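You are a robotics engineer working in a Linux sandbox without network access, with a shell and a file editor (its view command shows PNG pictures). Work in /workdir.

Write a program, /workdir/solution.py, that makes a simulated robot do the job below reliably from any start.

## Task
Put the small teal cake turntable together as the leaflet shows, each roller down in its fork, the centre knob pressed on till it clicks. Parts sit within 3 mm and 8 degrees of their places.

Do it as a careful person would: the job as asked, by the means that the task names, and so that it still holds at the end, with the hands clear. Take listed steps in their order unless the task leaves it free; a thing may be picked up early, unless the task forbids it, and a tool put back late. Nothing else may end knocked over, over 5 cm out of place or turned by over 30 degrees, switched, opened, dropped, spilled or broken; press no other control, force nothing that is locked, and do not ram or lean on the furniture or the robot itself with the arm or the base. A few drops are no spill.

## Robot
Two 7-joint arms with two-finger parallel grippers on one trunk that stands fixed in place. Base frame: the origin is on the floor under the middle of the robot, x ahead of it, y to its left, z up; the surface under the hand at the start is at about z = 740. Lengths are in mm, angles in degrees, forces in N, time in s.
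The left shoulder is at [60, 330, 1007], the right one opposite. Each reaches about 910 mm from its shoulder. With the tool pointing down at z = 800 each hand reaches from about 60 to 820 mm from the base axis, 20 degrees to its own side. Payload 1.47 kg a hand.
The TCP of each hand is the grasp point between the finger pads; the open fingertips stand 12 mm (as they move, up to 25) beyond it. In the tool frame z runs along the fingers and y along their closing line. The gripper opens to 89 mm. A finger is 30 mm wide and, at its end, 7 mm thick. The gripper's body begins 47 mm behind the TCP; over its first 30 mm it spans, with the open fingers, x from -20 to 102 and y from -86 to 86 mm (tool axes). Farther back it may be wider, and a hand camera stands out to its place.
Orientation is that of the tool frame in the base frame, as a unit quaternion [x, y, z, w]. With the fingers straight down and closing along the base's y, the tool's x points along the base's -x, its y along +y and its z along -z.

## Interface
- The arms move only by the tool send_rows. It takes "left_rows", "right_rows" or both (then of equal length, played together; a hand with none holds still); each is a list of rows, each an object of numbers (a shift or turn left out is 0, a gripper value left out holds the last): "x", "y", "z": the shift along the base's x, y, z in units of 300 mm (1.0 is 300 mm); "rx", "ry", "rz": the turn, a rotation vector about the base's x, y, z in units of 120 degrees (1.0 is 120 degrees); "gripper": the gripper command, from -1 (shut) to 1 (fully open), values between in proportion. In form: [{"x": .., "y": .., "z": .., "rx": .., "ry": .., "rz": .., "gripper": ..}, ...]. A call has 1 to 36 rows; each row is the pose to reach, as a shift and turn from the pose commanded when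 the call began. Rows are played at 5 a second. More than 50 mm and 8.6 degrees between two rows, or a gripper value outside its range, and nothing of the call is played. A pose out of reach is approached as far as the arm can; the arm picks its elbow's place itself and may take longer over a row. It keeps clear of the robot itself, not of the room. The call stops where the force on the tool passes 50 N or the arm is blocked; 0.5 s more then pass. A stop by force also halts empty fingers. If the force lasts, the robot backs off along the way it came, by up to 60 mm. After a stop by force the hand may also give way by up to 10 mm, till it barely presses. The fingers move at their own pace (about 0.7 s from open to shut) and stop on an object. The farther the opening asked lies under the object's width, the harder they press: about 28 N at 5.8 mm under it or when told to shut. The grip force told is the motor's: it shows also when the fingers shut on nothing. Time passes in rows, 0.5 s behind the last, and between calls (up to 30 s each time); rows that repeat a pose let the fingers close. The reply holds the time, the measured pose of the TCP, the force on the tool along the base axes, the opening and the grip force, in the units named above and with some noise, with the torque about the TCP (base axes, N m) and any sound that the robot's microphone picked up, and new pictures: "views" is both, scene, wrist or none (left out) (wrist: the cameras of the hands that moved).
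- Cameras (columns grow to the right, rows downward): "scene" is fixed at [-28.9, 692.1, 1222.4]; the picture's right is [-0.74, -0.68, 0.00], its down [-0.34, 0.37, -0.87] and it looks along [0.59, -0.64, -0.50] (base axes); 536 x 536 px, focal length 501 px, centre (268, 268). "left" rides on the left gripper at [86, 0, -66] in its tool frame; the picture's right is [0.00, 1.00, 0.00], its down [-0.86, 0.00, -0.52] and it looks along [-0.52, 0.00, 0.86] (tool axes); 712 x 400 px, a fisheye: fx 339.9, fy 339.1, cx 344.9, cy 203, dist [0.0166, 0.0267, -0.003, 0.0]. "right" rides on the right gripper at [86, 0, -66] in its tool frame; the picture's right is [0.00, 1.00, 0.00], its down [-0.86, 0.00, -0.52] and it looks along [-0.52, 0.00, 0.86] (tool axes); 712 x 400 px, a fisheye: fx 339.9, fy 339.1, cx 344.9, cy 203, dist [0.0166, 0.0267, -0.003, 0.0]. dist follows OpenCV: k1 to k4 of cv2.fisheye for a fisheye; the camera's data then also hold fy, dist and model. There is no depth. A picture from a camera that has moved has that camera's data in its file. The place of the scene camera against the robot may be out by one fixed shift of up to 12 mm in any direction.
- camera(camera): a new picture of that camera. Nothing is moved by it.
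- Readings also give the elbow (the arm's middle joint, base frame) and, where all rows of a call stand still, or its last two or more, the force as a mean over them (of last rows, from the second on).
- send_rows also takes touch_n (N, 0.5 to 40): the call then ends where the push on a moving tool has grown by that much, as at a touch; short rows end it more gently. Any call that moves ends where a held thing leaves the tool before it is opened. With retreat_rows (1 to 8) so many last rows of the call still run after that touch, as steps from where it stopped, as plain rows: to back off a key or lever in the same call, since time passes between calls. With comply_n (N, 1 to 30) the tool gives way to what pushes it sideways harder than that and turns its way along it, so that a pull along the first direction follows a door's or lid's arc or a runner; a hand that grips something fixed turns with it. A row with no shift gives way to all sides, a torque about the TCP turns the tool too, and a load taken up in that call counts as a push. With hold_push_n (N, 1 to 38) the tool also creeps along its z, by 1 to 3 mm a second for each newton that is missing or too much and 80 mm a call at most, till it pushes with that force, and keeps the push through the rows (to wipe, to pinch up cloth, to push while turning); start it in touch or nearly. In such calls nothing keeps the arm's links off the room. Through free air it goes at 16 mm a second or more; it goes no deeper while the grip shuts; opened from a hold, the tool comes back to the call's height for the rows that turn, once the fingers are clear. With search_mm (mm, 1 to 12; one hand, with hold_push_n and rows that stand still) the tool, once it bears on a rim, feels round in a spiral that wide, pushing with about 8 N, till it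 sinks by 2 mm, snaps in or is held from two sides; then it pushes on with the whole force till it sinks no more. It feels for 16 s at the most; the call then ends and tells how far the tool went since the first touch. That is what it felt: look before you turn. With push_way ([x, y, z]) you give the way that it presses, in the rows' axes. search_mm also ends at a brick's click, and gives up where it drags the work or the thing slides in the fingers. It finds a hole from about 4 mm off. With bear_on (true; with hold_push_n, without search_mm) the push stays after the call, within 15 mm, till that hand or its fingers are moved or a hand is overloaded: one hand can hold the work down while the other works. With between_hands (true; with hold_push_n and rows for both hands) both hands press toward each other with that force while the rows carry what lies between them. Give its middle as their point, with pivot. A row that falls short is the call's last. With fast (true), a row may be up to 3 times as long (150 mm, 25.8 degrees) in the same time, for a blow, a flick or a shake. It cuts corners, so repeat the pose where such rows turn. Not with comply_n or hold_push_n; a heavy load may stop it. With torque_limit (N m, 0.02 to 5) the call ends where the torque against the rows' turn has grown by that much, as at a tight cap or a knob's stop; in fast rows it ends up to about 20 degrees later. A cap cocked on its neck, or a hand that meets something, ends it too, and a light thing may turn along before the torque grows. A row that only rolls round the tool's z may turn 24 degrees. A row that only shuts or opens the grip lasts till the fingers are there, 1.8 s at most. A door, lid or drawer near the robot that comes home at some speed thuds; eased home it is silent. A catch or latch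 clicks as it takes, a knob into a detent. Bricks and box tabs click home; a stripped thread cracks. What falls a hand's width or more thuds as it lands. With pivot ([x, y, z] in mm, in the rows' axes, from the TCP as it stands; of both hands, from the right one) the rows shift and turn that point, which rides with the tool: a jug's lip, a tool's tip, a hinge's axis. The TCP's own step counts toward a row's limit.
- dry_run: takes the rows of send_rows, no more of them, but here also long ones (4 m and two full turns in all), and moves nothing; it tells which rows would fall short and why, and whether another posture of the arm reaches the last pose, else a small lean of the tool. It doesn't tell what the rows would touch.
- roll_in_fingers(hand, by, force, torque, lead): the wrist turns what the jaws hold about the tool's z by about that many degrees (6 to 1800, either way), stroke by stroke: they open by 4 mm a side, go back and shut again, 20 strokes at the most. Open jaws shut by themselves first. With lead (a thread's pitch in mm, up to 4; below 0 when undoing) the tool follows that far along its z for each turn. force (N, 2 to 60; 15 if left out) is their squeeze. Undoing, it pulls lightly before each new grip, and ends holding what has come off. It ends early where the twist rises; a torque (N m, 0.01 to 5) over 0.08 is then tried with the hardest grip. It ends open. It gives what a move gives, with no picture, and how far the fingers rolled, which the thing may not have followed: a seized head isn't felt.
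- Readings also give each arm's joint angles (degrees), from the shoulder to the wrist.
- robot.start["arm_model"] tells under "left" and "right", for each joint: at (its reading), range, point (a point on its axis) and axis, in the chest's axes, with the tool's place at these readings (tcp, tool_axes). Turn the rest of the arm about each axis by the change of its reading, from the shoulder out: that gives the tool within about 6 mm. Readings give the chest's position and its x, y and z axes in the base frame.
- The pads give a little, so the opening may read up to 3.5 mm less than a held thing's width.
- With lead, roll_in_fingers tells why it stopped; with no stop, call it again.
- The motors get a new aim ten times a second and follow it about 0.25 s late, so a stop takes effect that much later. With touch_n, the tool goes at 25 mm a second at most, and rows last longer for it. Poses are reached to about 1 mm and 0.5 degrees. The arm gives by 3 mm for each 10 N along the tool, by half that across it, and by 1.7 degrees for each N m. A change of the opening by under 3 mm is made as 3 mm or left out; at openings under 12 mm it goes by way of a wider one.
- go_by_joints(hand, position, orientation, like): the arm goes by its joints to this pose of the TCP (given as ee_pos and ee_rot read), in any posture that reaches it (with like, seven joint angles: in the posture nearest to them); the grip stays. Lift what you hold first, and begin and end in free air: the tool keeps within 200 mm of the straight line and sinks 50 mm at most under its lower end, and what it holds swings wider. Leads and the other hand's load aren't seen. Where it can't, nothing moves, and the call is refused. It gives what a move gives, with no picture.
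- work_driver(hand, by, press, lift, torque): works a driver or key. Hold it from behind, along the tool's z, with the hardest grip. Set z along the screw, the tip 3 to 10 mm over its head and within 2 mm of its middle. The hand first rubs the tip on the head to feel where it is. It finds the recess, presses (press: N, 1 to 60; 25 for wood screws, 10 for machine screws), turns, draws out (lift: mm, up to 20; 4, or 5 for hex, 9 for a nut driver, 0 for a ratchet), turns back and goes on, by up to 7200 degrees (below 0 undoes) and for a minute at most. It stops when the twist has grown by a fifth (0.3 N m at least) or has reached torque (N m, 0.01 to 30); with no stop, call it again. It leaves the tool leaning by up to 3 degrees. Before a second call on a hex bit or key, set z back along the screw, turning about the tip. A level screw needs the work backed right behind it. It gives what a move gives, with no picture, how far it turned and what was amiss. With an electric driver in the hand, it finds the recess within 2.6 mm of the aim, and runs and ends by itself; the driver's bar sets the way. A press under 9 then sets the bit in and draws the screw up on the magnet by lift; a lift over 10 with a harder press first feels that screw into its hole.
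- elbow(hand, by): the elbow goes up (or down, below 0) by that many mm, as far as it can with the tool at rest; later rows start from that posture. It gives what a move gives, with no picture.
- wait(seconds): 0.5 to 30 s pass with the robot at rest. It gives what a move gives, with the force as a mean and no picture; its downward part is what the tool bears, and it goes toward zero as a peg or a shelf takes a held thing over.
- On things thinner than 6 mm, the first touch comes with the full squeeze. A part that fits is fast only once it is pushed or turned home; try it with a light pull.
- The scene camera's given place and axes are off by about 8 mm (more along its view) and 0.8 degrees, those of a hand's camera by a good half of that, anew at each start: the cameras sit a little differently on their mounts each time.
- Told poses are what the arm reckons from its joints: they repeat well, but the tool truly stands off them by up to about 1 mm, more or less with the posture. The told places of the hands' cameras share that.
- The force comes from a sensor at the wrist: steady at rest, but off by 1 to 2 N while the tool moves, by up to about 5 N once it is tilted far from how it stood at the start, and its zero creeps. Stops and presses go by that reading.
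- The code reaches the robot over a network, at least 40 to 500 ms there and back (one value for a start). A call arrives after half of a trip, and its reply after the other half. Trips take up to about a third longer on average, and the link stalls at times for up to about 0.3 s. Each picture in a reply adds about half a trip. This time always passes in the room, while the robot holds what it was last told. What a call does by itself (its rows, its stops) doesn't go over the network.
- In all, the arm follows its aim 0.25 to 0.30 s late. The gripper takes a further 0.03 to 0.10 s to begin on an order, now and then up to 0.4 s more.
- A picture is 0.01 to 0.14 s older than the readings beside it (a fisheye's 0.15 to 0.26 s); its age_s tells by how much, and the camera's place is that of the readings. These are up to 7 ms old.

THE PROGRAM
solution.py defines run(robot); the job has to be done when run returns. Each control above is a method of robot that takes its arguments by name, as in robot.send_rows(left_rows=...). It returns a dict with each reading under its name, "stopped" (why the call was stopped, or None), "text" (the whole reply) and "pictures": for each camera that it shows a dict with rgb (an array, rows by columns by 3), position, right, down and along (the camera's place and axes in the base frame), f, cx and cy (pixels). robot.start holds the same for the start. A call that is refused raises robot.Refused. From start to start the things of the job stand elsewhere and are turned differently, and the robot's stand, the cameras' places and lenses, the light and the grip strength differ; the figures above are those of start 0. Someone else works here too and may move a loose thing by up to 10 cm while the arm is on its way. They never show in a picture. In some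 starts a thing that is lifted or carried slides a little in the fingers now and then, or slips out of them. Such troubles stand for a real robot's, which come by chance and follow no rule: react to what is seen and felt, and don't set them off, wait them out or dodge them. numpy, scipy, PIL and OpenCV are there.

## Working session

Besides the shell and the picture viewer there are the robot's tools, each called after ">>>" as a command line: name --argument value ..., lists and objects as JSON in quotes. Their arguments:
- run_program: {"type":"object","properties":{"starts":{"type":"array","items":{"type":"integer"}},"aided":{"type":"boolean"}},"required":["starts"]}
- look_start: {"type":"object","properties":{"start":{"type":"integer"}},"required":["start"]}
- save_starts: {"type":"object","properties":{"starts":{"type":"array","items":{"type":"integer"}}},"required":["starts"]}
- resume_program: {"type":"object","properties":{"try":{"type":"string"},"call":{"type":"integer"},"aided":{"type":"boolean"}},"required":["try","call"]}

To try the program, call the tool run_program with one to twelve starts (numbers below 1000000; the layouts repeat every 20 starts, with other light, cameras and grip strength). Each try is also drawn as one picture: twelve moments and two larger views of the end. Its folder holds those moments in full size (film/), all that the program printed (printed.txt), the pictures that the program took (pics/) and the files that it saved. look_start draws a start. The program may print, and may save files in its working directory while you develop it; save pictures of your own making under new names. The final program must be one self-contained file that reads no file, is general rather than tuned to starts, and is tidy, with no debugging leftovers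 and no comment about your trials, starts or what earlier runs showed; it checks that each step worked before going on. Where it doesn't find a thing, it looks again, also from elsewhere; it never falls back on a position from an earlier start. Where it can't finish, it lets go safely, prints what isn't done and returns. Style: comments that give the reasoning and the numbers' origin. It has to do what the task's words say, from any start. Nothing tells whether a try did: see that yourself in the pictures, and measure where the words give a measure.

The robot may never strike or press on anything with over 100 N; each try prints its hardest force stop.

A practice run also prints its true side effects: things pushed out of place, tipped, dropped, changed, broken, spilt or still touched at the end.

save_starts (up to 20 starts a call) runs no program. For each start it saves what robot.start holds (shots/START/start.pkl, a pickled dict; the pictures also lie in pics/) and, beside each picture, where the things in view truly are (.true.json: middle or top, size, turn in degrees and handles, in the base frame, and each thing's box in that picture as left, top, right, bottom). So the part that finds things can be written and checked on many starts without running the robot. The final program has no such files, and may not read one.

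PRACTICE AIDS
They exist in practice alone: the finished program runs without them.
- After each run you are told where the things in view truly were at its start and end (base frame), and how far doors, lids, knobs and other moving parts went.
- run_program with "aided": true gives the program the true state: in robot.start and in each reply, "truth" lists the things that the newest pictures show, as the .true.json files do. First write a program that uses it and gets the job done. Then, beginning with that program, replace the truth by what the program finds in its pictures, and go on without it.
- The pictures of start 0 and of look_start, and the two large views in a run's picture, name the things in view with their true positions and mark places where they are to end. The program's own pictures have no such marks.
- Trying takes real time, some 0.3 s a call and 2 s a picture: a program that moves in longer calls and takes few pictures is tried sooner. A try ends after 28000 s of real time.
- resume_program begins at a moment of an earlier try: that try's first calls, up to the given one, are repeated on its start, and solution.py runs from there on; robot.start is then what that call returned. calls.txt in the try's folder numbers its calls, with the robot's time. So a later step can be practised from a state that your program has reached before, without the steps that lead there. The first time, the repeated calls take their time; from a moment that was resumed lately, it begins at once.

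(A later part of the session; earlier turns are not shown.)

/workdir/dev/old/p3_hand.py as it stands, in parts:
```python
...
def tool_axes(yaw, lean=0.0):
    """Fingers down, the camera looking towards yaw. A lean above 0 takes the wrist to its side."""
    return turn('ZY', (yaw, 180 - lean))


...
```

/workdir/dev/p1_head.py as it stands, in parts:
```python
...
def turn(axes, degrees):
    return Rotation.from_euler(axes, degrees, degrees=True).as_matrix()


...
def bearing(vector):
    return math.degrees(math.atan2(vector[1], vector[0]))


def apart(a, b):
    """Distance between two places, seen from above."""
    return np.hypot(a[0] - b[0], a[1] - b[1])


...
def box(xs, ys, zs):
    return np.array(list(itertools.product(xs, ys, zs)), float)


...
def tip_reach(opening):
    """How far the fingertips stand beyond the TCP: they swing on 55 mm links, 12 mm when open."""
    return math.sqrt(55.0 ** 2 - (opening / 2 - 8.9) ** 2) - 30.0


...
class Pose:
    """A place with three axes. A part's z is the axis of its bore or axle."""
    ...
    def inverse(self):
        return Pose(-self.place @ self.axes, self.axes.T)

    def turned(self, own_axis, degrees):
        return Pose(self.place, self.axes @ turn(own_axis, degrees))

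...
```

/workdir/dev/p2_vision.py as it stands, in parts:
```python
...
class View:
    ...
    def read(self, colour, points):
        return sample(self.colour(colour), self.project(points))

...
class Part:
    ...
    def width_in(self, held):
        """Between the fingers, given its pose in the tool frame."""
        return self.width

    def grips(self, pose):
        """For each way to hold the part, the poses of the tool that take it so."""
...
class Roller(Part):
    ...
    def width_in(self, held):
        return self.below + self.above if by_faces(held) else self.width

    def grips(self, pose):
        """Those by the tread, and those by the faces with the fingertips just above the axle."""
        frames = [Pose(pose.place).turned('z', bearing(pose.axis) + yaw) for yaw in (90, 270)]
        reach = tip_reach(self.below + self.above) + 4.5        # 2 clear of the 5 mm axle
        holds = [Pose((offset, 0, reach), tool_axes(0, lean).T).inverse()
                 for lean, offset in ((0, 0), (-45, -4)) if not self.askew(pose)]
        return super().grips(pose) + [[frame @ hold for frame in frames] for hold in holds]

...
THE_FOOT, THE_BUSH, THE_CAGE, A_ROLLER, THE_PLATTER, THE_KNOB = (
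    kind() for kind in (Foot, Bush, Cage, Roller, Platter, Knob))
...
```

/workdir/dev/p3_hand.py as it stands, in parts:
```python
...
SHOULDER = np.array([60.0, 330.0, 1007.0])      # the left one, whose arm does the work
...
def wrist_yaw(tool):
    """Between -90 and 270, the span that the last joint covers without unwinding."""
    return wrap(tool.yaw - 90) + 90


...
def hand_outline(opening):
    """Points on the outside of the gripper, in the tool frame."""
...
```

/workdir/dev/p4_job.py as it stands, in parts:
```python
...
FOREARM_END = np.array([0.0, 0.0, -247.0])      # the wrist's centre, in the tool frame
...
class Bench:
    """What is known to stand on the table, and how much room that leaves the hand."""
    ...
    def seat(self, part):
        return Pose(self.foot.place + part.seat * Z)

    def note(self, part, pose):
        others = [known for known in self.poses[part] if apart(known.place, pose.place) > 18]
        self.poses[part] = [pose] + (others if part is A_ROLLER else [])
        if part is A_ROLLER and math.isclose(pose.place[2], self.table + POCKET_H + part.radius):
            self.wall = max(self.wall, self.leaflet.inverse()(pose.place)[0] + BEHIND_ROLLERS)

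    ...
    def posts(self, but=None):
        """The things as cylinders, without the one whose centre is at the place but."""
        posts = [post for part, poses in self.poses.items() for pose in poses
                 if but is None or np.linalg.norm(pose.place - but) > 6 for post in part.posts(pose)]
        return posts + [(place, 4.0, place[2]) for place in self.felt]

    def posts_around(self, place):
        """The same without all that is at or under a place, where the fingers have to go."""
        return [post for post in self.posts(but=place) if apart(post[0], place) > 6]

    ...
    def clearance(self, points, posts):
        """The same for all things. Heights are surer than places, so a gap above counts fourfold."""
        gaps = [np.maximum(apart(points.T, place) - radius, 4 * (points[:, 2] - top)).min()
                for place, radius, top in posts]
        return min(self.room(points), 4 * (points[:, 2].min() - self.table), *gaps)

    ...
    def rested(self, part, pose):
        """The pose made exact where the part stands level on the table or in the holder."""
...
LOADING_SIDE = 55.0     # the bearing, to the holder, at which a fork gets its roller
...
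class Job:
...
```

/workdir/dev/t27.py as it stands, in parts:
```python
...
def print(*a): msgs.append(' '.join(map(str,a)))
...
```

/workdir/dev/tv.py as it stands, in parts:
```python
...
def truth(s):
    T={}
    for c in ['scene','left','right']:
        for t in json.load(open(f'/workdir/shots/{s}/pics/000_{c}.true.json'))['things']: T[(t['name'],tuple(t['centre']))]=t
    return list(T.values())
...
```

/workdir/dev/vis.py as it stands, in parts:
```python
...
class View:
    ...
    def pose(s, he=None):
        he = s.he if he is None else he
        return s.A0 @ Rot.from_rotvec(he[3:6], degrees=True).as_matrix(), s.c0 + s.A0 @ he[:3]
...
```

>>> run_program --starts '[12,13,14,15,16,17]'

```text
start 12: the program ran to its end; ended at 724 s after 424 calls; force stops 0; side effects: none; picture: runs/036_start12/film.png
truly, at the start (base frame, mm): turntable foot middle [517.0, 87.0, 771.0], turned -82.0 degrees; bronze bush middle [394.0, 141.0, 749.0], turned 77.0 degrees; roller cage middle [465.0, -148.0, 749.0], turned -52.0 degrees; turntable roller middle [650.0, 429.0, 759.0], turned -94.0 degrees; turntable roller middle [646.0, 375.0, 759.0], turned -94.0 degrees; turntable roller middle [643.0, 321.0, 759.0], turned -94.0 degrees; turntable roller middle [706.0, 398.0, 759.0], turned -94.0 degrees; turntable roller middle [702.0, 345.0, 759.0], turned -94.0 degrees; small platter middle [493.0, 289.0, 749.0], turned -1.0 degrees; centre knob middle [582.0, 443.0, 747.0], turned -90.0 degrees; cocoa tin middle [382.0, 580.0, 804.0], turned -90.0 degrees; turntable leaflet middle [706.0, 17.0, 883.0], turned -91.0 degrees; roller holder middle [675.0, 374.0, 746.0], turned -94.0 degrees; choc spread jar middle [622.0, 630.0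, 796.0], turned -90.0 degrees; silicone seal middle [545.0, -329.0, 784.0], turned -90.0 degrees
truly, at the end (base frame, mm): turntable foot middle [517.0, 87.0, 771.0], turned -82.0 degrees; bronze bush middle [516.0, 87.0, 769.0], turned 20.0 degrees; roller cage middle [516.0, 85.0, 769.0], turned -89.0 degrees; turntable roller middle [650.0, 432.0, 759.0], turned -93.0 degrees; turntable roller middle [431.0, 455.0, 751.0], turned 122.0 degrees; turntable roller middle [567.0, 72.0, 771.0], turned 76.0 degrees; turntable roller middle [707.0, 402.0, 759.0], turned -93.0 degrees; turntable roller middle [735.0, 306.0, 751.0], turned -90.0 degrees; small platter middle [493.0, 289.0, 749.0], turned -1.0 degrees; centre knob middle [582.0, 443.0, 747.0], turned -89.0 degrees; cocoa tin middle [382.0, 580.0, 804.0], turned -90.0 degrees; nozzle ring middle [435.0, -410.0, 751.0], turned -90.0 degrees; finger grip middle [415.0, -530.0, 753.0], turned -90.0 degrees; roller holder middle [676.0, 375.0, 746.0], turned -93.0 degrees; choc spread jar middle [622.0, 630.0, 796.0], turned -90.0 degrees; star nozzle middle [545.0, -399.0, 774.0], turned -90.0 degrees
Trying again: the cage is no longer there
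Trying again: the roller has slipped out
Trying again: FORCED roller at [ 59. 194.  48.]
Trying again: FORCED roller at [ 61. 185.  40.]
Trying again: the fingers did not close on the roller
Trying again: the fingers met something beside the roller
Trying again: the fingers met something beside the roller
Trying again: there is no room to take the roller
Trying again: there is no room to take the roller
Trying again: the fingers met something beside the roller
Trying again: there is no room to take the roller
Trying again: the fingers met something beside the roller
Trying again: the fingers met something beside the roller
Not fitted: roller, platter, knob (it has been tried often enough).

start 13: the program ran to its end; ended at 1195 s after 709 calls; force stops 0; side effects: tt roller2 on the floor; picture: runs/036_start13/film.png
truly, at the start (base frame, mm): turntable foot middle [427.0, 82.0, 771.0], turned -92.0 degrees; bronze bush middle [314.0, -19.0, 749.0], turned 170.0 degrees; roller cage middle [438.0, -120.0, 749.0], turned -6.0 degrees; turntable roller middle [530.0, 396.0, 759.0], turned -78.0 degrees; turntable roller middle [541.0, 344.0, 759.0], turned -78.0 degrees; turntable roller middle [553.0, 291.0, 759.0], turned -78.0 degrees; turntable roller middle [593.0, 382.0, 759.0], turned -78.0 degrees; turntable roller middle [604.0, 329.0, 759.0], turned -78.0 degrees; small platter middle [381.0, 357.0, 749.0], turned 95.0 degrees; centre knob middle [309.0, -83.0, 747.0], turned -46.0 degrees; turntable leaflet middle [619.0, 25.0, 883.0], turned -90.0 degrees; cocoa tin middle [282.0, 580.0, 804.0], turned -90.0 degrees; roller holder middle [570.0, 351.0, 746.0], turned -78.0 degrees; choc spread jar middle [522.0, 630.0,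 796.0], turned -90.0 degrees; silicone seal middle [445.0, -329.0, 784.0], turned -90.0 degrees; birthday candle middle [346.0, 728.0, 788.0], turned -90.0 degrees
truly, at the end (base frame, mm): turntable foot middle [427.0, 82.0, 771.0], turned -92.0 degrees; bronze bush middle [426.0, 82.0, 769.0], turned 85.0 degrees; roller cage middle [426.0, 81.0, 769.0], turned -89.0 degrees; turntable roller middle [376.0, 65.0, 771.0], turned 106.0 degrees; turntable roller middle [476.0, 66.0, 771.0], turned 70.0 degrees; turntable roller middle [395.0, 124.0, 771.0], turned 34.0 degrees; turntable roller middle [427.0, 30.0, 771.0], turned -2.0 degrees; small platter middle [381.0, 357.0, 749.0], turned 95.0 degrees; centre knob middle [309.0, -83.0, 747.0], turned -46.0 degrees; roller holder middle [569.0, 351.0, 746.0], turned -78.0 degrees; cocoa tin middle [282.0, 580.0, 804.0], turned -90.0 degrees; choc spread jar middle [522.0, 630.0, 796.0], turned -90.0 degrees; star nozzle middle [445.0, -399.0, 774.0], turned -90.0 degrees; nozzle ring middle [335.0, -410.0, 751.0], turned -90.0 degrees; silicone seal middle [445.0, -329.0, 784.0], turned -90.0 degrees; finger grip middle [315.0, -530.0, 753.0], turned -90.0 degrees
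Trying again: FORCED roller at [41. 78. 71.]
Trying again: FORCED roller at [56. 52. 67.]
Trying again: the roller has slipped out
Trying again: there is no room to take the roller
Trying again: FORCED roller at [-90. 146.  15.]
Trying again: the roller is nowhere to be seen
Trying again: the roller is nowhere to be seen
Trying again: the roller is nowhere to be seen
Not fitted: roller, platter, knob (the roller is nowhere to be seen).

start 14: the program ran to its end; ended at 784 s after 386 calls; force stops 0; side effects: none; picture: runs/036_start14/film.png
truly, at the start (base frame, mm): turntable foot middle [517.0, 109.0, 771.0], turned -103.0 degrees; bronze bush middle [408.0, -30.0, 749.0], turned 25.0 degrees; roller cage middle [466.0, -164.0, 749.0], turned -50.0 degrees; turntable roller middle [656.0, 403.0, 759.0], turned -90.0 degrees; turntable roller middle [656.0, 349.0, 759.0], turned -90.0 degrees; turntable roller middle [656.0, 295.0, 759.0], turned -90.0 degrees; turntable roller middle [714.0, 376.0, 759.0], turned -90.0 degrees; turntable roller middle [714.0, 322.0, 759.0], turned -90.0 degrees; small platter middle [522.0, 352.0, 749.0], turned -178.0 degrees; centre knob middle [514.0, -37.0, 747.0], turned 90.0 degrees; cocoa tin middle [382.0, 580.0, 804.0], turned -90.0 degrees; turntable leaflet middle [719.0, 25.0, 883.0], turned -90.0 degrees; choc spread jar middle [622.0, 630.0, 796.0], turned -90.0 degrees; birthday candle middle [446.0, 728.0, 788.0], turned -90.0 degrees; roller holder middle [685.0, 350.0, 746.0], turned -90.0 degrees; silicone seal middle [545.0, -329.0, 784.0], turned -90.0 degrees
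truly, at the end (base frame, mm): turntable foot middle [517.0, 109.0, 771.0], turned -103.0 degrees; bronze bush middle [517.0, 109.0, 770.0], turned -11.0 degrees; roller cage middle [517.0, 107.0, 769.0], turned -89.0 degrees; turntable roller middle [567.0, 93.0, 771.0], turned 75.0 degrees; turntable roller middle [692.0, 255.0, 751.0], turned 3.0 degrees; turntable roller middle [722.0, 245.0, 751.0], turned 11.0 degrees; turntable roller middle [714.0, 376.0, 759.0], turned -90.0 degrees; turntable roller middle [714.0, 322.0, 759.0], turned -90.0 degrees; small platter middle [522.0, 352.0, 749.0], turned -178.0 degrees; centre knob middle [514.0, -37.0, 747.0], turned 90.0 degrees; cocoa tin middle [382.0, 580.0, 804.0], turned -90.0 degrees; nozzle ring middle [435.0, -410.0, 751.0], turned -90.0 degrees; finger grip middle [415.0, -530.0, 753.0], turned -90.0 degrees; choc spread jar middle [622.0, 630.0, 796.0], turned -90.0 degrees; roller holder middle [685.0, 350.0, 746.0], turned -90.0 degrees; star nozzle middle [545.0, -399.0, 774.0], turned -90.0 degrees
Trying again: FORCED roller at [ 68. 142.  42.]
Trying again: FORCED roller at [42. 42. 71.]
Trying again: there is no room to take the roller
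Trying again: there is no room to take the roller
Trying again: there is no room to take the roller
Trying again: there is no room to take the roller
Trying again: there is no room to take the roller
Trying again: there is no room to take the roller
Trying again: there is no room to take the roller
Trying again: there is no room to take the roller
Trying again: there is no room to take the roller
Trying again: there is no room to take the roller
Trying again: there is no room to take the roller
Trying again: there is no room to take the roller
Not fitted: roller, platter, knob (it has been tried often enough).

start 15: the program ran to its end; ended at 750 s after 390 calls; force stops 0; side effects: none; picture: runs/036_start15/film.png
truly, at the start (base frame, mm): turntable foot middle [509.0, 58.0, 771.0], turned -80.0 degrees; bronze bush middle [384.0, 36.0, 749.0], turned -177.0 degrees; roller cage middle [433.0, -138.0, 749.0], turned 77.0 degrees; turntable roller middle [637.0, 386.0, 759.0], turned -88.0 degrees; turntable roller middle [638.0, 332.0, 759.0], turned -88.0 degrees; turntable roller middle [640.0, 278.0, 759.0], turned -88.0 degrees; turntable roller middle [695.0, 361.0, 759.0], turned -88.0 degrees; turntable roller middle [697.0, 307.0, 759.0], turned -88.0 degrees; small platter middle [491.0, 308.0, 749.0], turned -97.0 degrees; centre knob middle [381.0, 108.0, 747.0], turned -90.0 degrees; turntable leaflet middle [705.0, -9.0, 883.0], turned -93.0 degrees; cocoa tin middle [382.0, 580.0, 804.0], turned -90.0 degrees; choc spread jar middle [622.0, 630.0, 796.0], turned -90.0 degrees; roller holder middle [667.0, 334.0, 746.0], turned -88.0 degrees; silicone seal middle [545.0, -329.0, 784.0], turned -90.0 degrees; birthday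 candle middle [446.0, 728.0, 788.0], turned -90.0 degrees
truly, at the end (base frame, mm): turntable foot middle [509.0, 58.0, 771.0], turned -80.0 degrees; bronze bush middle [509.0, 57.0, 769.0], turned -171.0 degrees; roller cage middle [507.0, 57.0, 769.0], turned -161.0 degrees; turntable roller middle [559.0, 43.0, 771.0], turned -105.0 degrees; turntable roller middle [459.0, 40.0, 771.0], turned 111.0 degrees; turntable roller middle [477.0, 99.0, 771.0], turned -140.0 degrees; turntable roller middle [538.0, 100.0, 771.0], turned -35.0 degrees; turntable roller middle [510.0, 5.0, 771.0], turned -179.0 degrees; small platter middle [490.0, 308.0, 749.0], turned -97.0 degrees; centre knob middle [381.0, 108.0, 747.0], turned -90.0 degrees; cocoa tin middle [382.0, 580.0, 804.0], turned -90.0 degrees; nozzle ring middle [435.0, -410.0, 751.0], turned -90.0 degrees; finger grip middle [415.0, -530.0, 753.0], turned -90.0 degrees; roller holder middle [667.0, 334.0, 746.0], turned -88.0 degrees; choc spread jar middle [622.0, 630.0, 796.0], turned -90.0 degrees; star nozzle middle [545.0, -399.0, 774.0], turned -90.0 degrees
Trying again: FORCED roller at [ 92. 273.  40.]
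Trying again: FORCED roller at [ 71. 162.  41.]
Trying again: FORCED roller at [140. 306.  40.]
Not fitted: platter, knob (ROLLERS DONE).

start 16: the program ran to its end; ended at 984 s after 518 calls; force stops 0; side effects: none; picture: runs/036_start16/film.png
truly, at the start (base frame, mm): turntable foot middle [447.0, 112.0, 771.0], turned 89.0 degrees; bronze bush middle [566.0, 169.0, 749.0], turned 144.0 degrees; roller cage middle [512.0, -103.0, 749.0], turned 138.0 degrees; turntable roller middle [647.0, 405.0, 759.0], turned -83.0 degrees; turntable roller middle [653.0, 352.0, 759.0], turned -83.0 degrees; turntable roller middle [660.0, 298.0, 759.0], turned -83.0 degrees; turntable roller middle [708.0, 385.0, 759.0], turned -83.0 degrees; turntable roller middle [714.0, 332.0, 759.0], turned -83.0 degrees; small platter middle [485.0, 328.0, 749.0], turned 72.0 degrees; centre knob middle [378.0, -62.0, 747.0], turned -156.0 degrees; turntable leaflet middle [706.0, 48.0, 883.0], turned -89.0 degrees; cocoa tin middle [382.0, 630.0, 804.0], turned -90.0 degrees; silicone seal middle [545.0, -279.0, 784.0], turned -90.0 degrees; choc spread jar middle [622.0, 680.0, 796.0], turned -90.0 degrees; roller holder middle [682.0, 356.0, 746.0], turned -83.0 degrees; nozzle holder middle [545.0, -315.0, 762.0], turned -90.0 degrees
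truly, at the end (base frame, mm): turntable foot middle [447.0, 112.0, 771.0], turned 89.0 degrees; bronze bush middle [447.0, 111.0, 769.0], turned 45.0 degrees; roller cage middle [446.0, 112.0, 770.0], turned 127.0 degrees; turntable roller middle [477.0, 153.0, 771.0], turned -36.0 degrees; turntable roller middle [448.0, 58.0, 771.0], turned 179.0 degrees; turntable roller middle [497.0, 96.0, 771.0], turned 71.0 degrees; turntable roller middle [397.0, 94.0, 771.0], turned 107.0 degrees; turntable roller middle [415.0, 153.0, 771.0], turned 35.0 degrees; small platter middle [485.0, 328.0, 749.0], turned 72.0 degrees; centre knob middle [378.0, -62.0, 747.0], turned -156.0 degrees; cocoa tin middle [382.0, 630.0, 804.0], turned -90.0 degrees; finger grip middle [415.0, -480.0, 753.0], turned -90.0 degrees; nozzle ring middle [435.0, -360.0, 751.0], turned -90.0 degrees; roller holder middle [682.0, 356.0, 746.0], turned -83.0 degrees; star nozzle middle [545.0, -349.0, 774.0], turned -90.0 degrees; syringe stand middle [540.0, -480.0, 772.0], turned -90.0 degrees
Trying again: the cage does not go in
Trying again: the roller has slipped out
Trying again: FORCED roller at [204. 257.  35.]
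Trying again: FORCED roller at [128. 231.  38.]
Trying again: FORCED roller at [ 81. 124.  45.]
Trying again: FORCED roller at [146.  44.  15.]
Trying again: FORCED roller at [120. 265.  48.]
Not fitted: platter, knob (ROLLERS DONE).

start 17: the program ran to its end; ended at 1344 s after 806 calls; force stops 0; side effects: none; picture: runs/036_start17/film.png
truly, at the start (base frame, mm): turntable foot middle [492.0, 97.0, 771.0], turned -85.0 degrees; bronze bush middle [416.0, -143.0, 749.0], turned -99.0 degrees; roller cage middle [542.0, -119.0, 749.0], turned -25.0 degrees; turntable roller middle [667.0, 389.0, 759.0], turned -91.0 degrees; turntable roller middle [666.0, 335.0, 759.0], turned -91.0 degrees; turntable roller middle [665.0, 281.0, 759.0], turned -91.0 degrees; turntable roller middle [725.0, 362.0, 759.0], turned -91.0 degrees; turntable roller middle [724.0, 308.0, 759.0], turned -91.0 degrees; small platter middle [518.0, 326.0, 749.0], turned -90.0 degrees; centre knob middle [373.0, 163.0, 747.0], turned -90.0 degrees; turntable leaflet middle [719.0, 25.0, 883.0], turned -90.0 degrees; silicone seal middle [545.0, -329.0, 784.0], turned -90.0 degrees; cocoa tin middle [382.0, 580.0, 804.0], turned -90.0 degrees; nozzle holder middle [545.0, -365.0, 762.0], turned -90.0 degrees; star nozzle middle [545.0, -399.0, 774.0], turned -90.0 degrees; nozzle ring middle [435.0, -410.0, 751.0], turned -90.0 degrees
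truly, at the end (base frame, mm): turntable foot middle [492.0, 97.0, 771.0], turned -85.0 degrees; bronze bush middle [492.0, 98.0, 769.0], turned -67.0 degrees; roller cage middle [491.0, 96.0, 769.0], turned -90.0 degrees; turntable roller middle [442.0, 81.0, 771.0], turned 107.0 degrees; turntable roller middle [541.0, 82.0, 771.0], turned 70.0 degrees; turntable roller middle [717.0, -311.0, 751.0], turned 124.0 degrees; turntable roller middle [460.0, 140.0, 771.0], turned 35.0 degrees; turntable roller middle [492.0, 46.0, 771.0], turned -2.0 degrees; small platter middle [517.0, 327.0, 749.0], turned -89.0 degrees; cocoa tin middle [382.0, 580.0, 804.0], turned -90.0 degrees; nozzle ring middle [435.0, -410.0, 751.0], turned -90.0 degrees; finger grip middle [415.0, -530.0, 753.0], turned -90.0 degrees; choc spread jar middle [622.0, 630.0, 796.0], turned -90.0 degrees; star nozzle middle [545.0, -399.0, 774.0], turned -90.0 degrees; roller holder middle [692.0, 333.0, 746.0], turned -91.0 degrees; silicone seal middle [545.0, -329.0, 784.0], turned -90.0 degrees
Trying again: FORCED roller at [46. 79. 71.]
Trying again: FORCED roller at [ 38. 111.  32.]
Trying again: FORCED roller at [78. 34. 49.]
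Trying again: FORCED roller at [ 41. -67.  56.]
Trying again: FORCED roller at [169. 248.  36.]
Trying again: FORCED roller at [164. 208.  33.]
Trying again: FORCED roller at [ 60. 109.  34.]
Trying again: FORCED roller at [30. 43. 70.]
Trying again: the roller is nowhere to be seen
Trying again: the roller is nowhere to be seen
Trying again: the roller is nowhere to be seen
Not fitted: roller, platter, knob (the roller is nowhere to be seen).
```

```bash
cd /workdir; python3 dev/t28.py 036; grep '##' runs/036_start12/log.txt | grep -v 'empty_forks\|on_spindle\|follow' | tail -62 | cut -c1-110
```

```text
036_start12 foot [-124, -142] dropF[-84, -110, 77]d dropF[-65, 52, 68] ->[-96, 205, 11]t41 dropT[-63, 43, 60] ->[95, 76, 11]t41 ->[94, 76, 11]t38 ->[95, 76, 11]t39 ->[94, 76, 11]t35 ->[95, 76, 10]t32 ->[94, 76, 11]t38
036_start13 foot [-120, -154] dropF[-79, -76, 91] ->[-39, 116, 12]t76 dropT[-64, -102, 87] dropF[-85, -115, 84]d ->[-59, 255, 4]t35 ->[-60, 256, 2]t30 dropT[-210, -8, 35]
036_start14 foot [-130, -128] dropF[-62, 14, 62] dropF[-88, -86, 91] ->[44, 19, 11]t90 ->[43, 20, 11]t90 ->[44, 19, 11]t90 ->[43, 20, 11]t90 ->[44, 19, 11]t90 ->[43, 20, 11]t90 ->[44, 19, 11]t90
036_start15 foot [-136, -151] dropF[-44, 122, 60] ->[-56, 146, 11]t90 dropF[-65, 11, 61] ->[-60, 24, 11]t90 dropF[4, 155, 60] ->[17, 155, 24]t89
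036_start16 foot [-184, -147] dropF[-151, -108, 91]d dropF[20, 110, 55] dropT[-56, 84, 58] ->[-24, 21, 11]t90 dropF[-103, -23, 65] ->[-10, -102, 12]t73 dropT[-38, -103, 35] ->[-16, -106, 11]t90 dropF[-64, 118, 68] ->[-70, 168, 11]t90
036_start17 foot [-156, -136] dropF[-110, -58, 91] ->[-118, -26, 11]t90 dropF[-118, -26, 52] ->[-43, 27, 11]t44 dropT[-78, -102, 69] ->[-12, -48, 11]t36 ->[-104, -288, 11]t90 dropT[-115, -204, 76] dropF[13, 111, 56] dropT[8, 71, 53] dropF[-96, -28, 54] ->[-92, -23, 11]t90 dropF[-126, -94, 90]
##   grip room 25 yaw 87 lean 0 [ 0.   0.  29.4]
##   pick roller [-0.1 -0.4  0. ] 0.0 1.0
## Trying again: the roller has slipped out
## roller  248
## roller  271
##   found roller [646.2 375.7 759.2 tilt 90 to -3 yaw -3]
##   grip room 38 yaw 87 lean 0 [ 0.   0.  29.4]
##   pick roller [ 0.2 -0.   0. ] 0.0 1.0
## Trying again: FORCED roller at [ 59. 194.  48.]
## roller  314
##   found roller [544.2 435.5 751.3 tilt 41 to -67 yaw -81]
##   grip room 76 yaw 113 lean 49 [ 0.   0.  15.7]
##   pick roller [ 0.3 -0.3 -0. ] 0.0 0.92
## roller  372
##   found roller [702.3 345.3 759.2 tilt 90 to -5 yaw -5]
##   grip room 20 yaw -5 lean 10 [ 6. -0. 21.]
##   pick roller [-0.1 -0.1 -0. ] 0.0 1.0
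## Trying again: FORCED roller at [ 61. 185.  40.]
## roller  424
##   found roller [735.0 306.5 750.8 tilt 41 to -151 yaw -142]
##   grip room 4 yaw 29 lean 69 [-1.  0. 21.]
##   pick roller [0.3 0.1 0. ] 0.0 0.98
## Trying again: the fingers did not close on the roller
## roller  478
##   found roller [734.2 306.6 751.4 tilt 38 to -146 yaw -139]
##   grip room 4 yaw 34 lean 72 [-1.   0.  21.2]
##   pick roller [-0.1 -0.2 -0. ] 0.0 0.98
## Trying again: the fingers met something beside the roller
## roller  512
##   found roller [735.1 306.6 750.8 tilt 39 to -146 yaw -139]
##   grip room 3 yaw 34 lean 71 [-1.  -0.  21.1]
##   pick roller [-0.2  0.4 -0. ] 0.0 1.0
## Trying again: the fingers met something beside the roller
## roller  545
##   found roller [734.8 306.6 750.9 tilt 35 to -138 yaw -101]
##   grip room -3 yaw 42 lean 75 [-1.  -0.  21.5]
## Trying again: there is no room to take the roller
## roller  569
##   found roller [734.4 306.3 751.4 tilt 33 to -138 yaw -100]
##   grip room -3 yaw 42 lean 77 [-1.   0.  21.7]
## Trying again: there is no room to take the roller
## roller  598
##   found roller [734.7 306.4 751.3 tilt 40 to -146 yaw -140]
##   grip room 3 yaw 34 lean 70 [-1.  0. 21.]
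##   pick roller [ 0.3  0.2 -0. ] 0.0 1.0
## Trying again: the fingers met something beside the roller
## roller  638
##   found roller [735.2 306.6 750.7 tilt 32 to -138 yaw -100]
##   grip room -4 yaw 42 lean 78 [-1.   0.  21.8]
## Trying again: there is no room to take the roller
## roller  662
##   found roller [734.1 306.6 751.3 tilt 38 to -144 yaw -138]
##   grip room 2 yaw 36 lean 72 [-1.   0.  21.2]
##   pick roller [ 0.1 -0.3 -0. ] 0.0 1.0
## Trying again: the fingers met something beside the roller
## roller  696
##   found roller [734.6 306.7 751.2 tilt 39 to -148 yaw -140]
##   grip room 4 yaw 32 lean 71 [-1.   0.  21.1]
##   pick roller [-0.1 -0.4 -0. ] 0.0 1.0
## Trying again: the fingers met something beside the roller
## Not fitted: roller, platter, knob (it has been tried often enough).
## cpu 66
```

View /workdir/runs/036_start14/film.png

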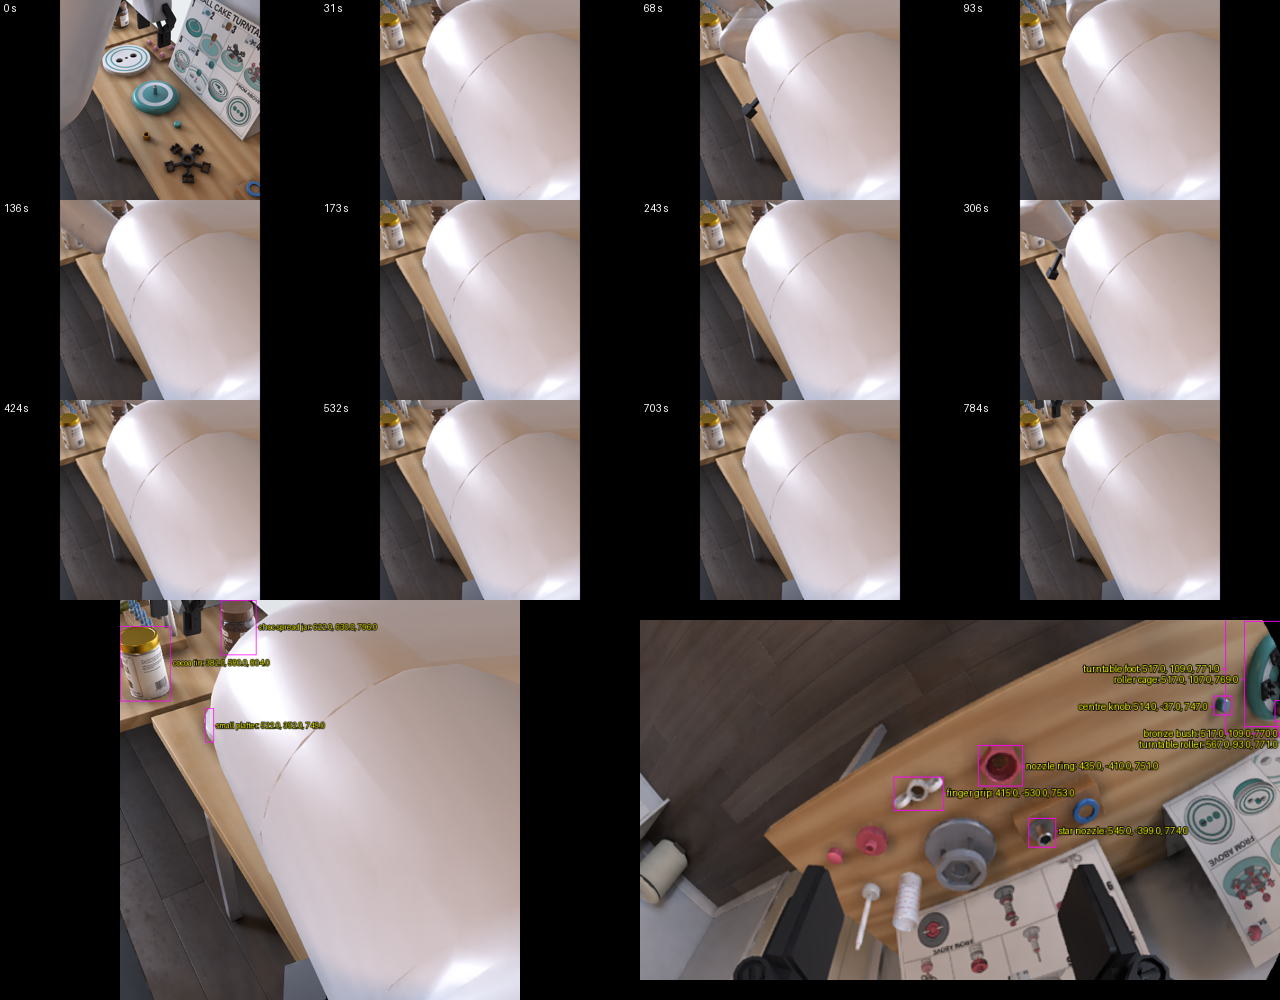

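```bash
cd /workdir/dev; python3 -c "
from tv import *
for t in truth(14):
    if t['name'] in ('roller holder','turntable leaflet','cocoa tin','choc spread jar','turntable roller'): print(t['name'],t['centre'],t.get('size'),t['yaw'])
"; cat > t29.py <<'EOF'
# coverage of grips for fallen rollers
from tv import *
import sys
exec(open('p3_hand.py').read()+open('p4_job.py').read())
names={'small platter':THE_PLATTER}
def setup(s):
    T=truth(s); L=[t for t in T if t['name']=='turntable leaflet'][0]
    fr=Pose((*L['centre'][:2],740)).turned('z',L['yaw']+90)@Pose((-72.5,210,0))
    ft=[t for t in T if t['name']=='turntable foot'][0]
    job=Job.__new__(Job); job.part=job.held=None; job.mishaps=0
    job.bench=b=Bench(Pose((*ft['centre'][:2],760.3)),fr)
    for t in T:
        if t['name']=='small platter': b.note(THE_PLATTER,Pose((*t['centre'][:2],758)))
        if t['name']=='turntable roller': b.note(A_ROLLER,b.rested(A_ROLLER,Pose(t['centre'],turn('ZY',(t['yaw']+90,90)))))
        if t['name']=='roller holder': holder=Pose((*t['centre'][:2],740)).turned('z',t['yaw']+90)
    b.poses[A_ROLLER]=[]; b.note(THE_CAGE,b.seat(THE_CAGE).turned('z',LOADING_SIDE))
    return job,holder
def on_holder(holder,pts,m=1):
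    q=holder.inverse()(pts); return ((abs(q[:,0])<52+m)&(abs(q[:,1])<80+m)&(q[:,2]<12.5)).any()
def general(pose,spins,leans,offs):
    out=[]
    for end in (1,-1):
        ax=pose.axis*end; yaw=bearing(ax); elev=math.degrees(math.asin(ax[2]))
        frame=Pose(pose.place).turned('z',yaw)
        for lean in leans:
            for off in offs:
                for spin in spins:
                    axes=Rotation.from_rotvec(spin*ax,degrees=True).as_matrix()@frame.axes@tool_axes(0,lean)
                    corner=(box((-15,15),(-22,22),(tip_reach(22),))@axes[2]).min()
                    z=(corner+8.5-off*axes[2,0])/axes[2,2]
                    if z<tip_reach(22)-1.5: out.append(Pose(pose.place-axes@(off,0,z),axes))
    return out
if __name__=='__main__':
    rng=np.random.default_rng(0); res={}
    for s in (0,5,9,12,14,16,17,2):
        job,holder=setup(s); b=job.bench
        for zone,(x0,x1,y0,y1) in dict(stand=(-16,-11,-300,0),channel=(0,95,10,40),holderfront=(-60,0,20,220),open=(-200,-30,-200,250),left=(-150,90,215,260)).items():
            n=0
            while n<12:
                p=b.leaflet(np.array([rng.uniform(x0,x1),rng.uniform(y0,y1),11.]))
                if on_holder(holder,p[None],9) or any(apart(p,q[0])<q[1]+9 for q in b.posts()): continue
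                if zone=='holderfront' and not on_holder(holder,p[None],16): continue
                n+=1; tilt=rng.choice([90,43]); pose=Pose(p,turn('ZY',(rng.uniform(0,360),tilt)))
                sets=dict(now=sum(A_ROLLER.grips(pose),[]))
                sets['+lean']=sets['now']+general(pose,(0,),(-55,-35,25),(-7,0,7))
                sets['+spin15']=sets['now']+general(pose,(-15,0,15),(-55,-35,0,25),(-7,0,7))
                sets['+spin30']=sets['now']+general(pose,(-30,-15,0,15,30),(-55,-35,-12,0,12,25),(-7,0,7))
                for k,tools in sets.items():
                    ok=False
                    for t in tools:
                        w=A_ROLLER.width_in(t.inverse()@pose); o=hand_outline(w+10); pts=t(o); wr=t(FOREARM_END)-SHOULDER; sw=wrist_yaw(t)-bearing(wr)
                        if not on_holder(holder,pts) and b.clearance(pts,b.posts_around(p))>1 and np.linalg.norm(wr)<725 and -35<sw<245 and -75<wrist_yaw(t)<250: ok=True; break
                    res.setdefault((zone,tilt),{}).setdefault(k,[]).append(ok)
    for z in sorted(res): print(z,{k:round(float(np.mean(v)),2) for k,v in res[z].items()})
EOF
time python3 t29.py
```

```text
turntable roller [656.0, 403.0, 759.0] [22.0, 22.0, 26.0] -90.0
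turntable roller [656.0, 349.0, 759.0] [22.0, 22.0, 26.0] -90.0
turntable roller [656.0, 295.0, 759.0] [22.0, 22.0, 26.0] -90.0
turntable roller [714.0, 376.0, 759.0] [22.0, 22.0, 26.0] -90.0
turntable roller [714.0, 322.0, 759.0] [22.0, 22.0, 26.0] -90.0
cocoa tin [382.0, 580.0, 804.0] [86.0, 86.0, 128.0] -90.0
turntable leaflet [719.0, 25.0, 883.0] [420.0, 145.0, 287.0] -90.0
choc spread jar [622.0, 630.0, 796.0] [78.0, 78.0, 112.0] -90.0
roller holder [685.0, 350.0, 746.0] [150.0, 100.0, 12.0] -90.0Traceback (most recent call last):
  File "/workdir/dev/t29.py", line 36, in <module>
    job,holder=setup(s); b=job.bench
               ~~~~~^^^
  File "/workdir/dev/t29.py", line 17, in setup
    return job,holder
               ^^^^^^
UnboundLocalError: cannot access local variable 'holder' where it is not associated with a value

real	0m10.018s
user	0m10.073s
sys	0m0.071s
```

```bash
cd /workdir && cat dev/build.sh && wc -l dev/p*.py
```

```text
#!/bin/bash
cd /workdir/dev
if [ "$1" = final ]; then cat p1_head.py p2_vision.py p3_hand.py p4_job.py > ../solution.py; else cat p1_head.py p2_vision.py p3_hand.py p4_job.py footer.py $1 > ../solution.py; fi
python3 -m py_compile ../solution.py && wc -l ../solution.py; rm -rf ../__pycache__
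   132 dev/p1_head.py
   487 dev/p2_v021.py
   551 dev/p2_v031.py
   551 dev/p2_vision.py
   134 dev/p3_hand.py
   134 dev/p3_v021.py
   133 dev/p3_v026.py
   707 dev/p4_job.py
   529 dev/p4_v021.py
   582 dev/p4_v026.py
   634 dev/p4_v031.py
   701 dev/p4_v035.py
  5275 total
[29 Dec 23:30] leaflet leans 20 deg (slope .364, not .505; sheet from z=8) -> cause of the leaflet touches; fixed
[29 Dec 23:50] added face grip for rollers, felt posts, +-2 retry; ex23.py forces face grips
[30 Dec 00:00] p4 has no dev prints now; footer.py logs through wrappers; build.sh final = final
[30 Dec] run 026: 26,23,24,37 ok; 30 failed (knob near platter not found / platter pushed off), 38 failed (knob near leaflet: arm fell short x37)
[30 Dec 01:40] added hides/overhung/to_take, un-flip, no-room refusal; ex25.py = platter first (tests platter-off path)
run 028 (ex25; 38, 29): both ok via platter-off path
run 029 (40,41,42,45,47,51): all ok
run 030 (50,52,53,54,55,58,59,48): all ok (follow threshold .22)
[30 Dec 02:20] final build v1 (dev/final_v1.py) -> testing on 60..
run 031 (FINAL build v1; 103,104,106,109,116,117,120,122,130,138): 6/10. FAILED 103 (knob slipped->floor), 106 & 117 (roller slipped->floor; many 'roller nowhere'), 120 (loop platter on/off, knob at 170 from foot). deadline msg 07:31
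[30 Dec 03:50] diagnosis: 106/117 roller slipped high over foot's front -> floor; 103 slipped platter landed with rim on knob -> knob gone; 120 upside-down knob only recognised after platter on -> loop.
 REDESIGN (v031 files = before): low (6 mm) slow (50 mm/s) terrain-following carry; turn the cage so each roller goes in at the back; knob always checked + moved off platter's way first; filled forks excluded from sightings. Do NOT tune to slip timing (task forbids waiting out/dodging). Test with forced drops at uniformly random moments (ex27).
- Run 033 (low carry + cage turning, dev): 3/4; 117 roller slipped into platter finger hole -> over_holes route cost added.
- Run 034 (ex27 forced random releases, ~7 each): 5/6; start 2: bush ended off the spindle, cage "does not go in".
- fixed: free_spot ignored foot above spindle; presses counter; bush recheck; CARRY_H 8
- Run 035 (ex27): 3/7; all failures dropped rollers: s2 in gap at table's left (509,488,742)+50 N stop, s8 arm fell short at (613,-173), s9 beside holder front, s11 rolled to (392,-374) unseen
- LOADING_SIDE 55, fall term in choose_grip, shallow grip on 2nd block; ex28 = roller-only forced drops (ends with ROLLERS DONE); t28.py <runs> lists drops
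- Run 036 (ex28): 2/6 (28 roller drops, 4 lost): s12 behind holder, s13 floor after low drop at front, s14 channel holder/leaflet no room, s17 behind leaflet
```

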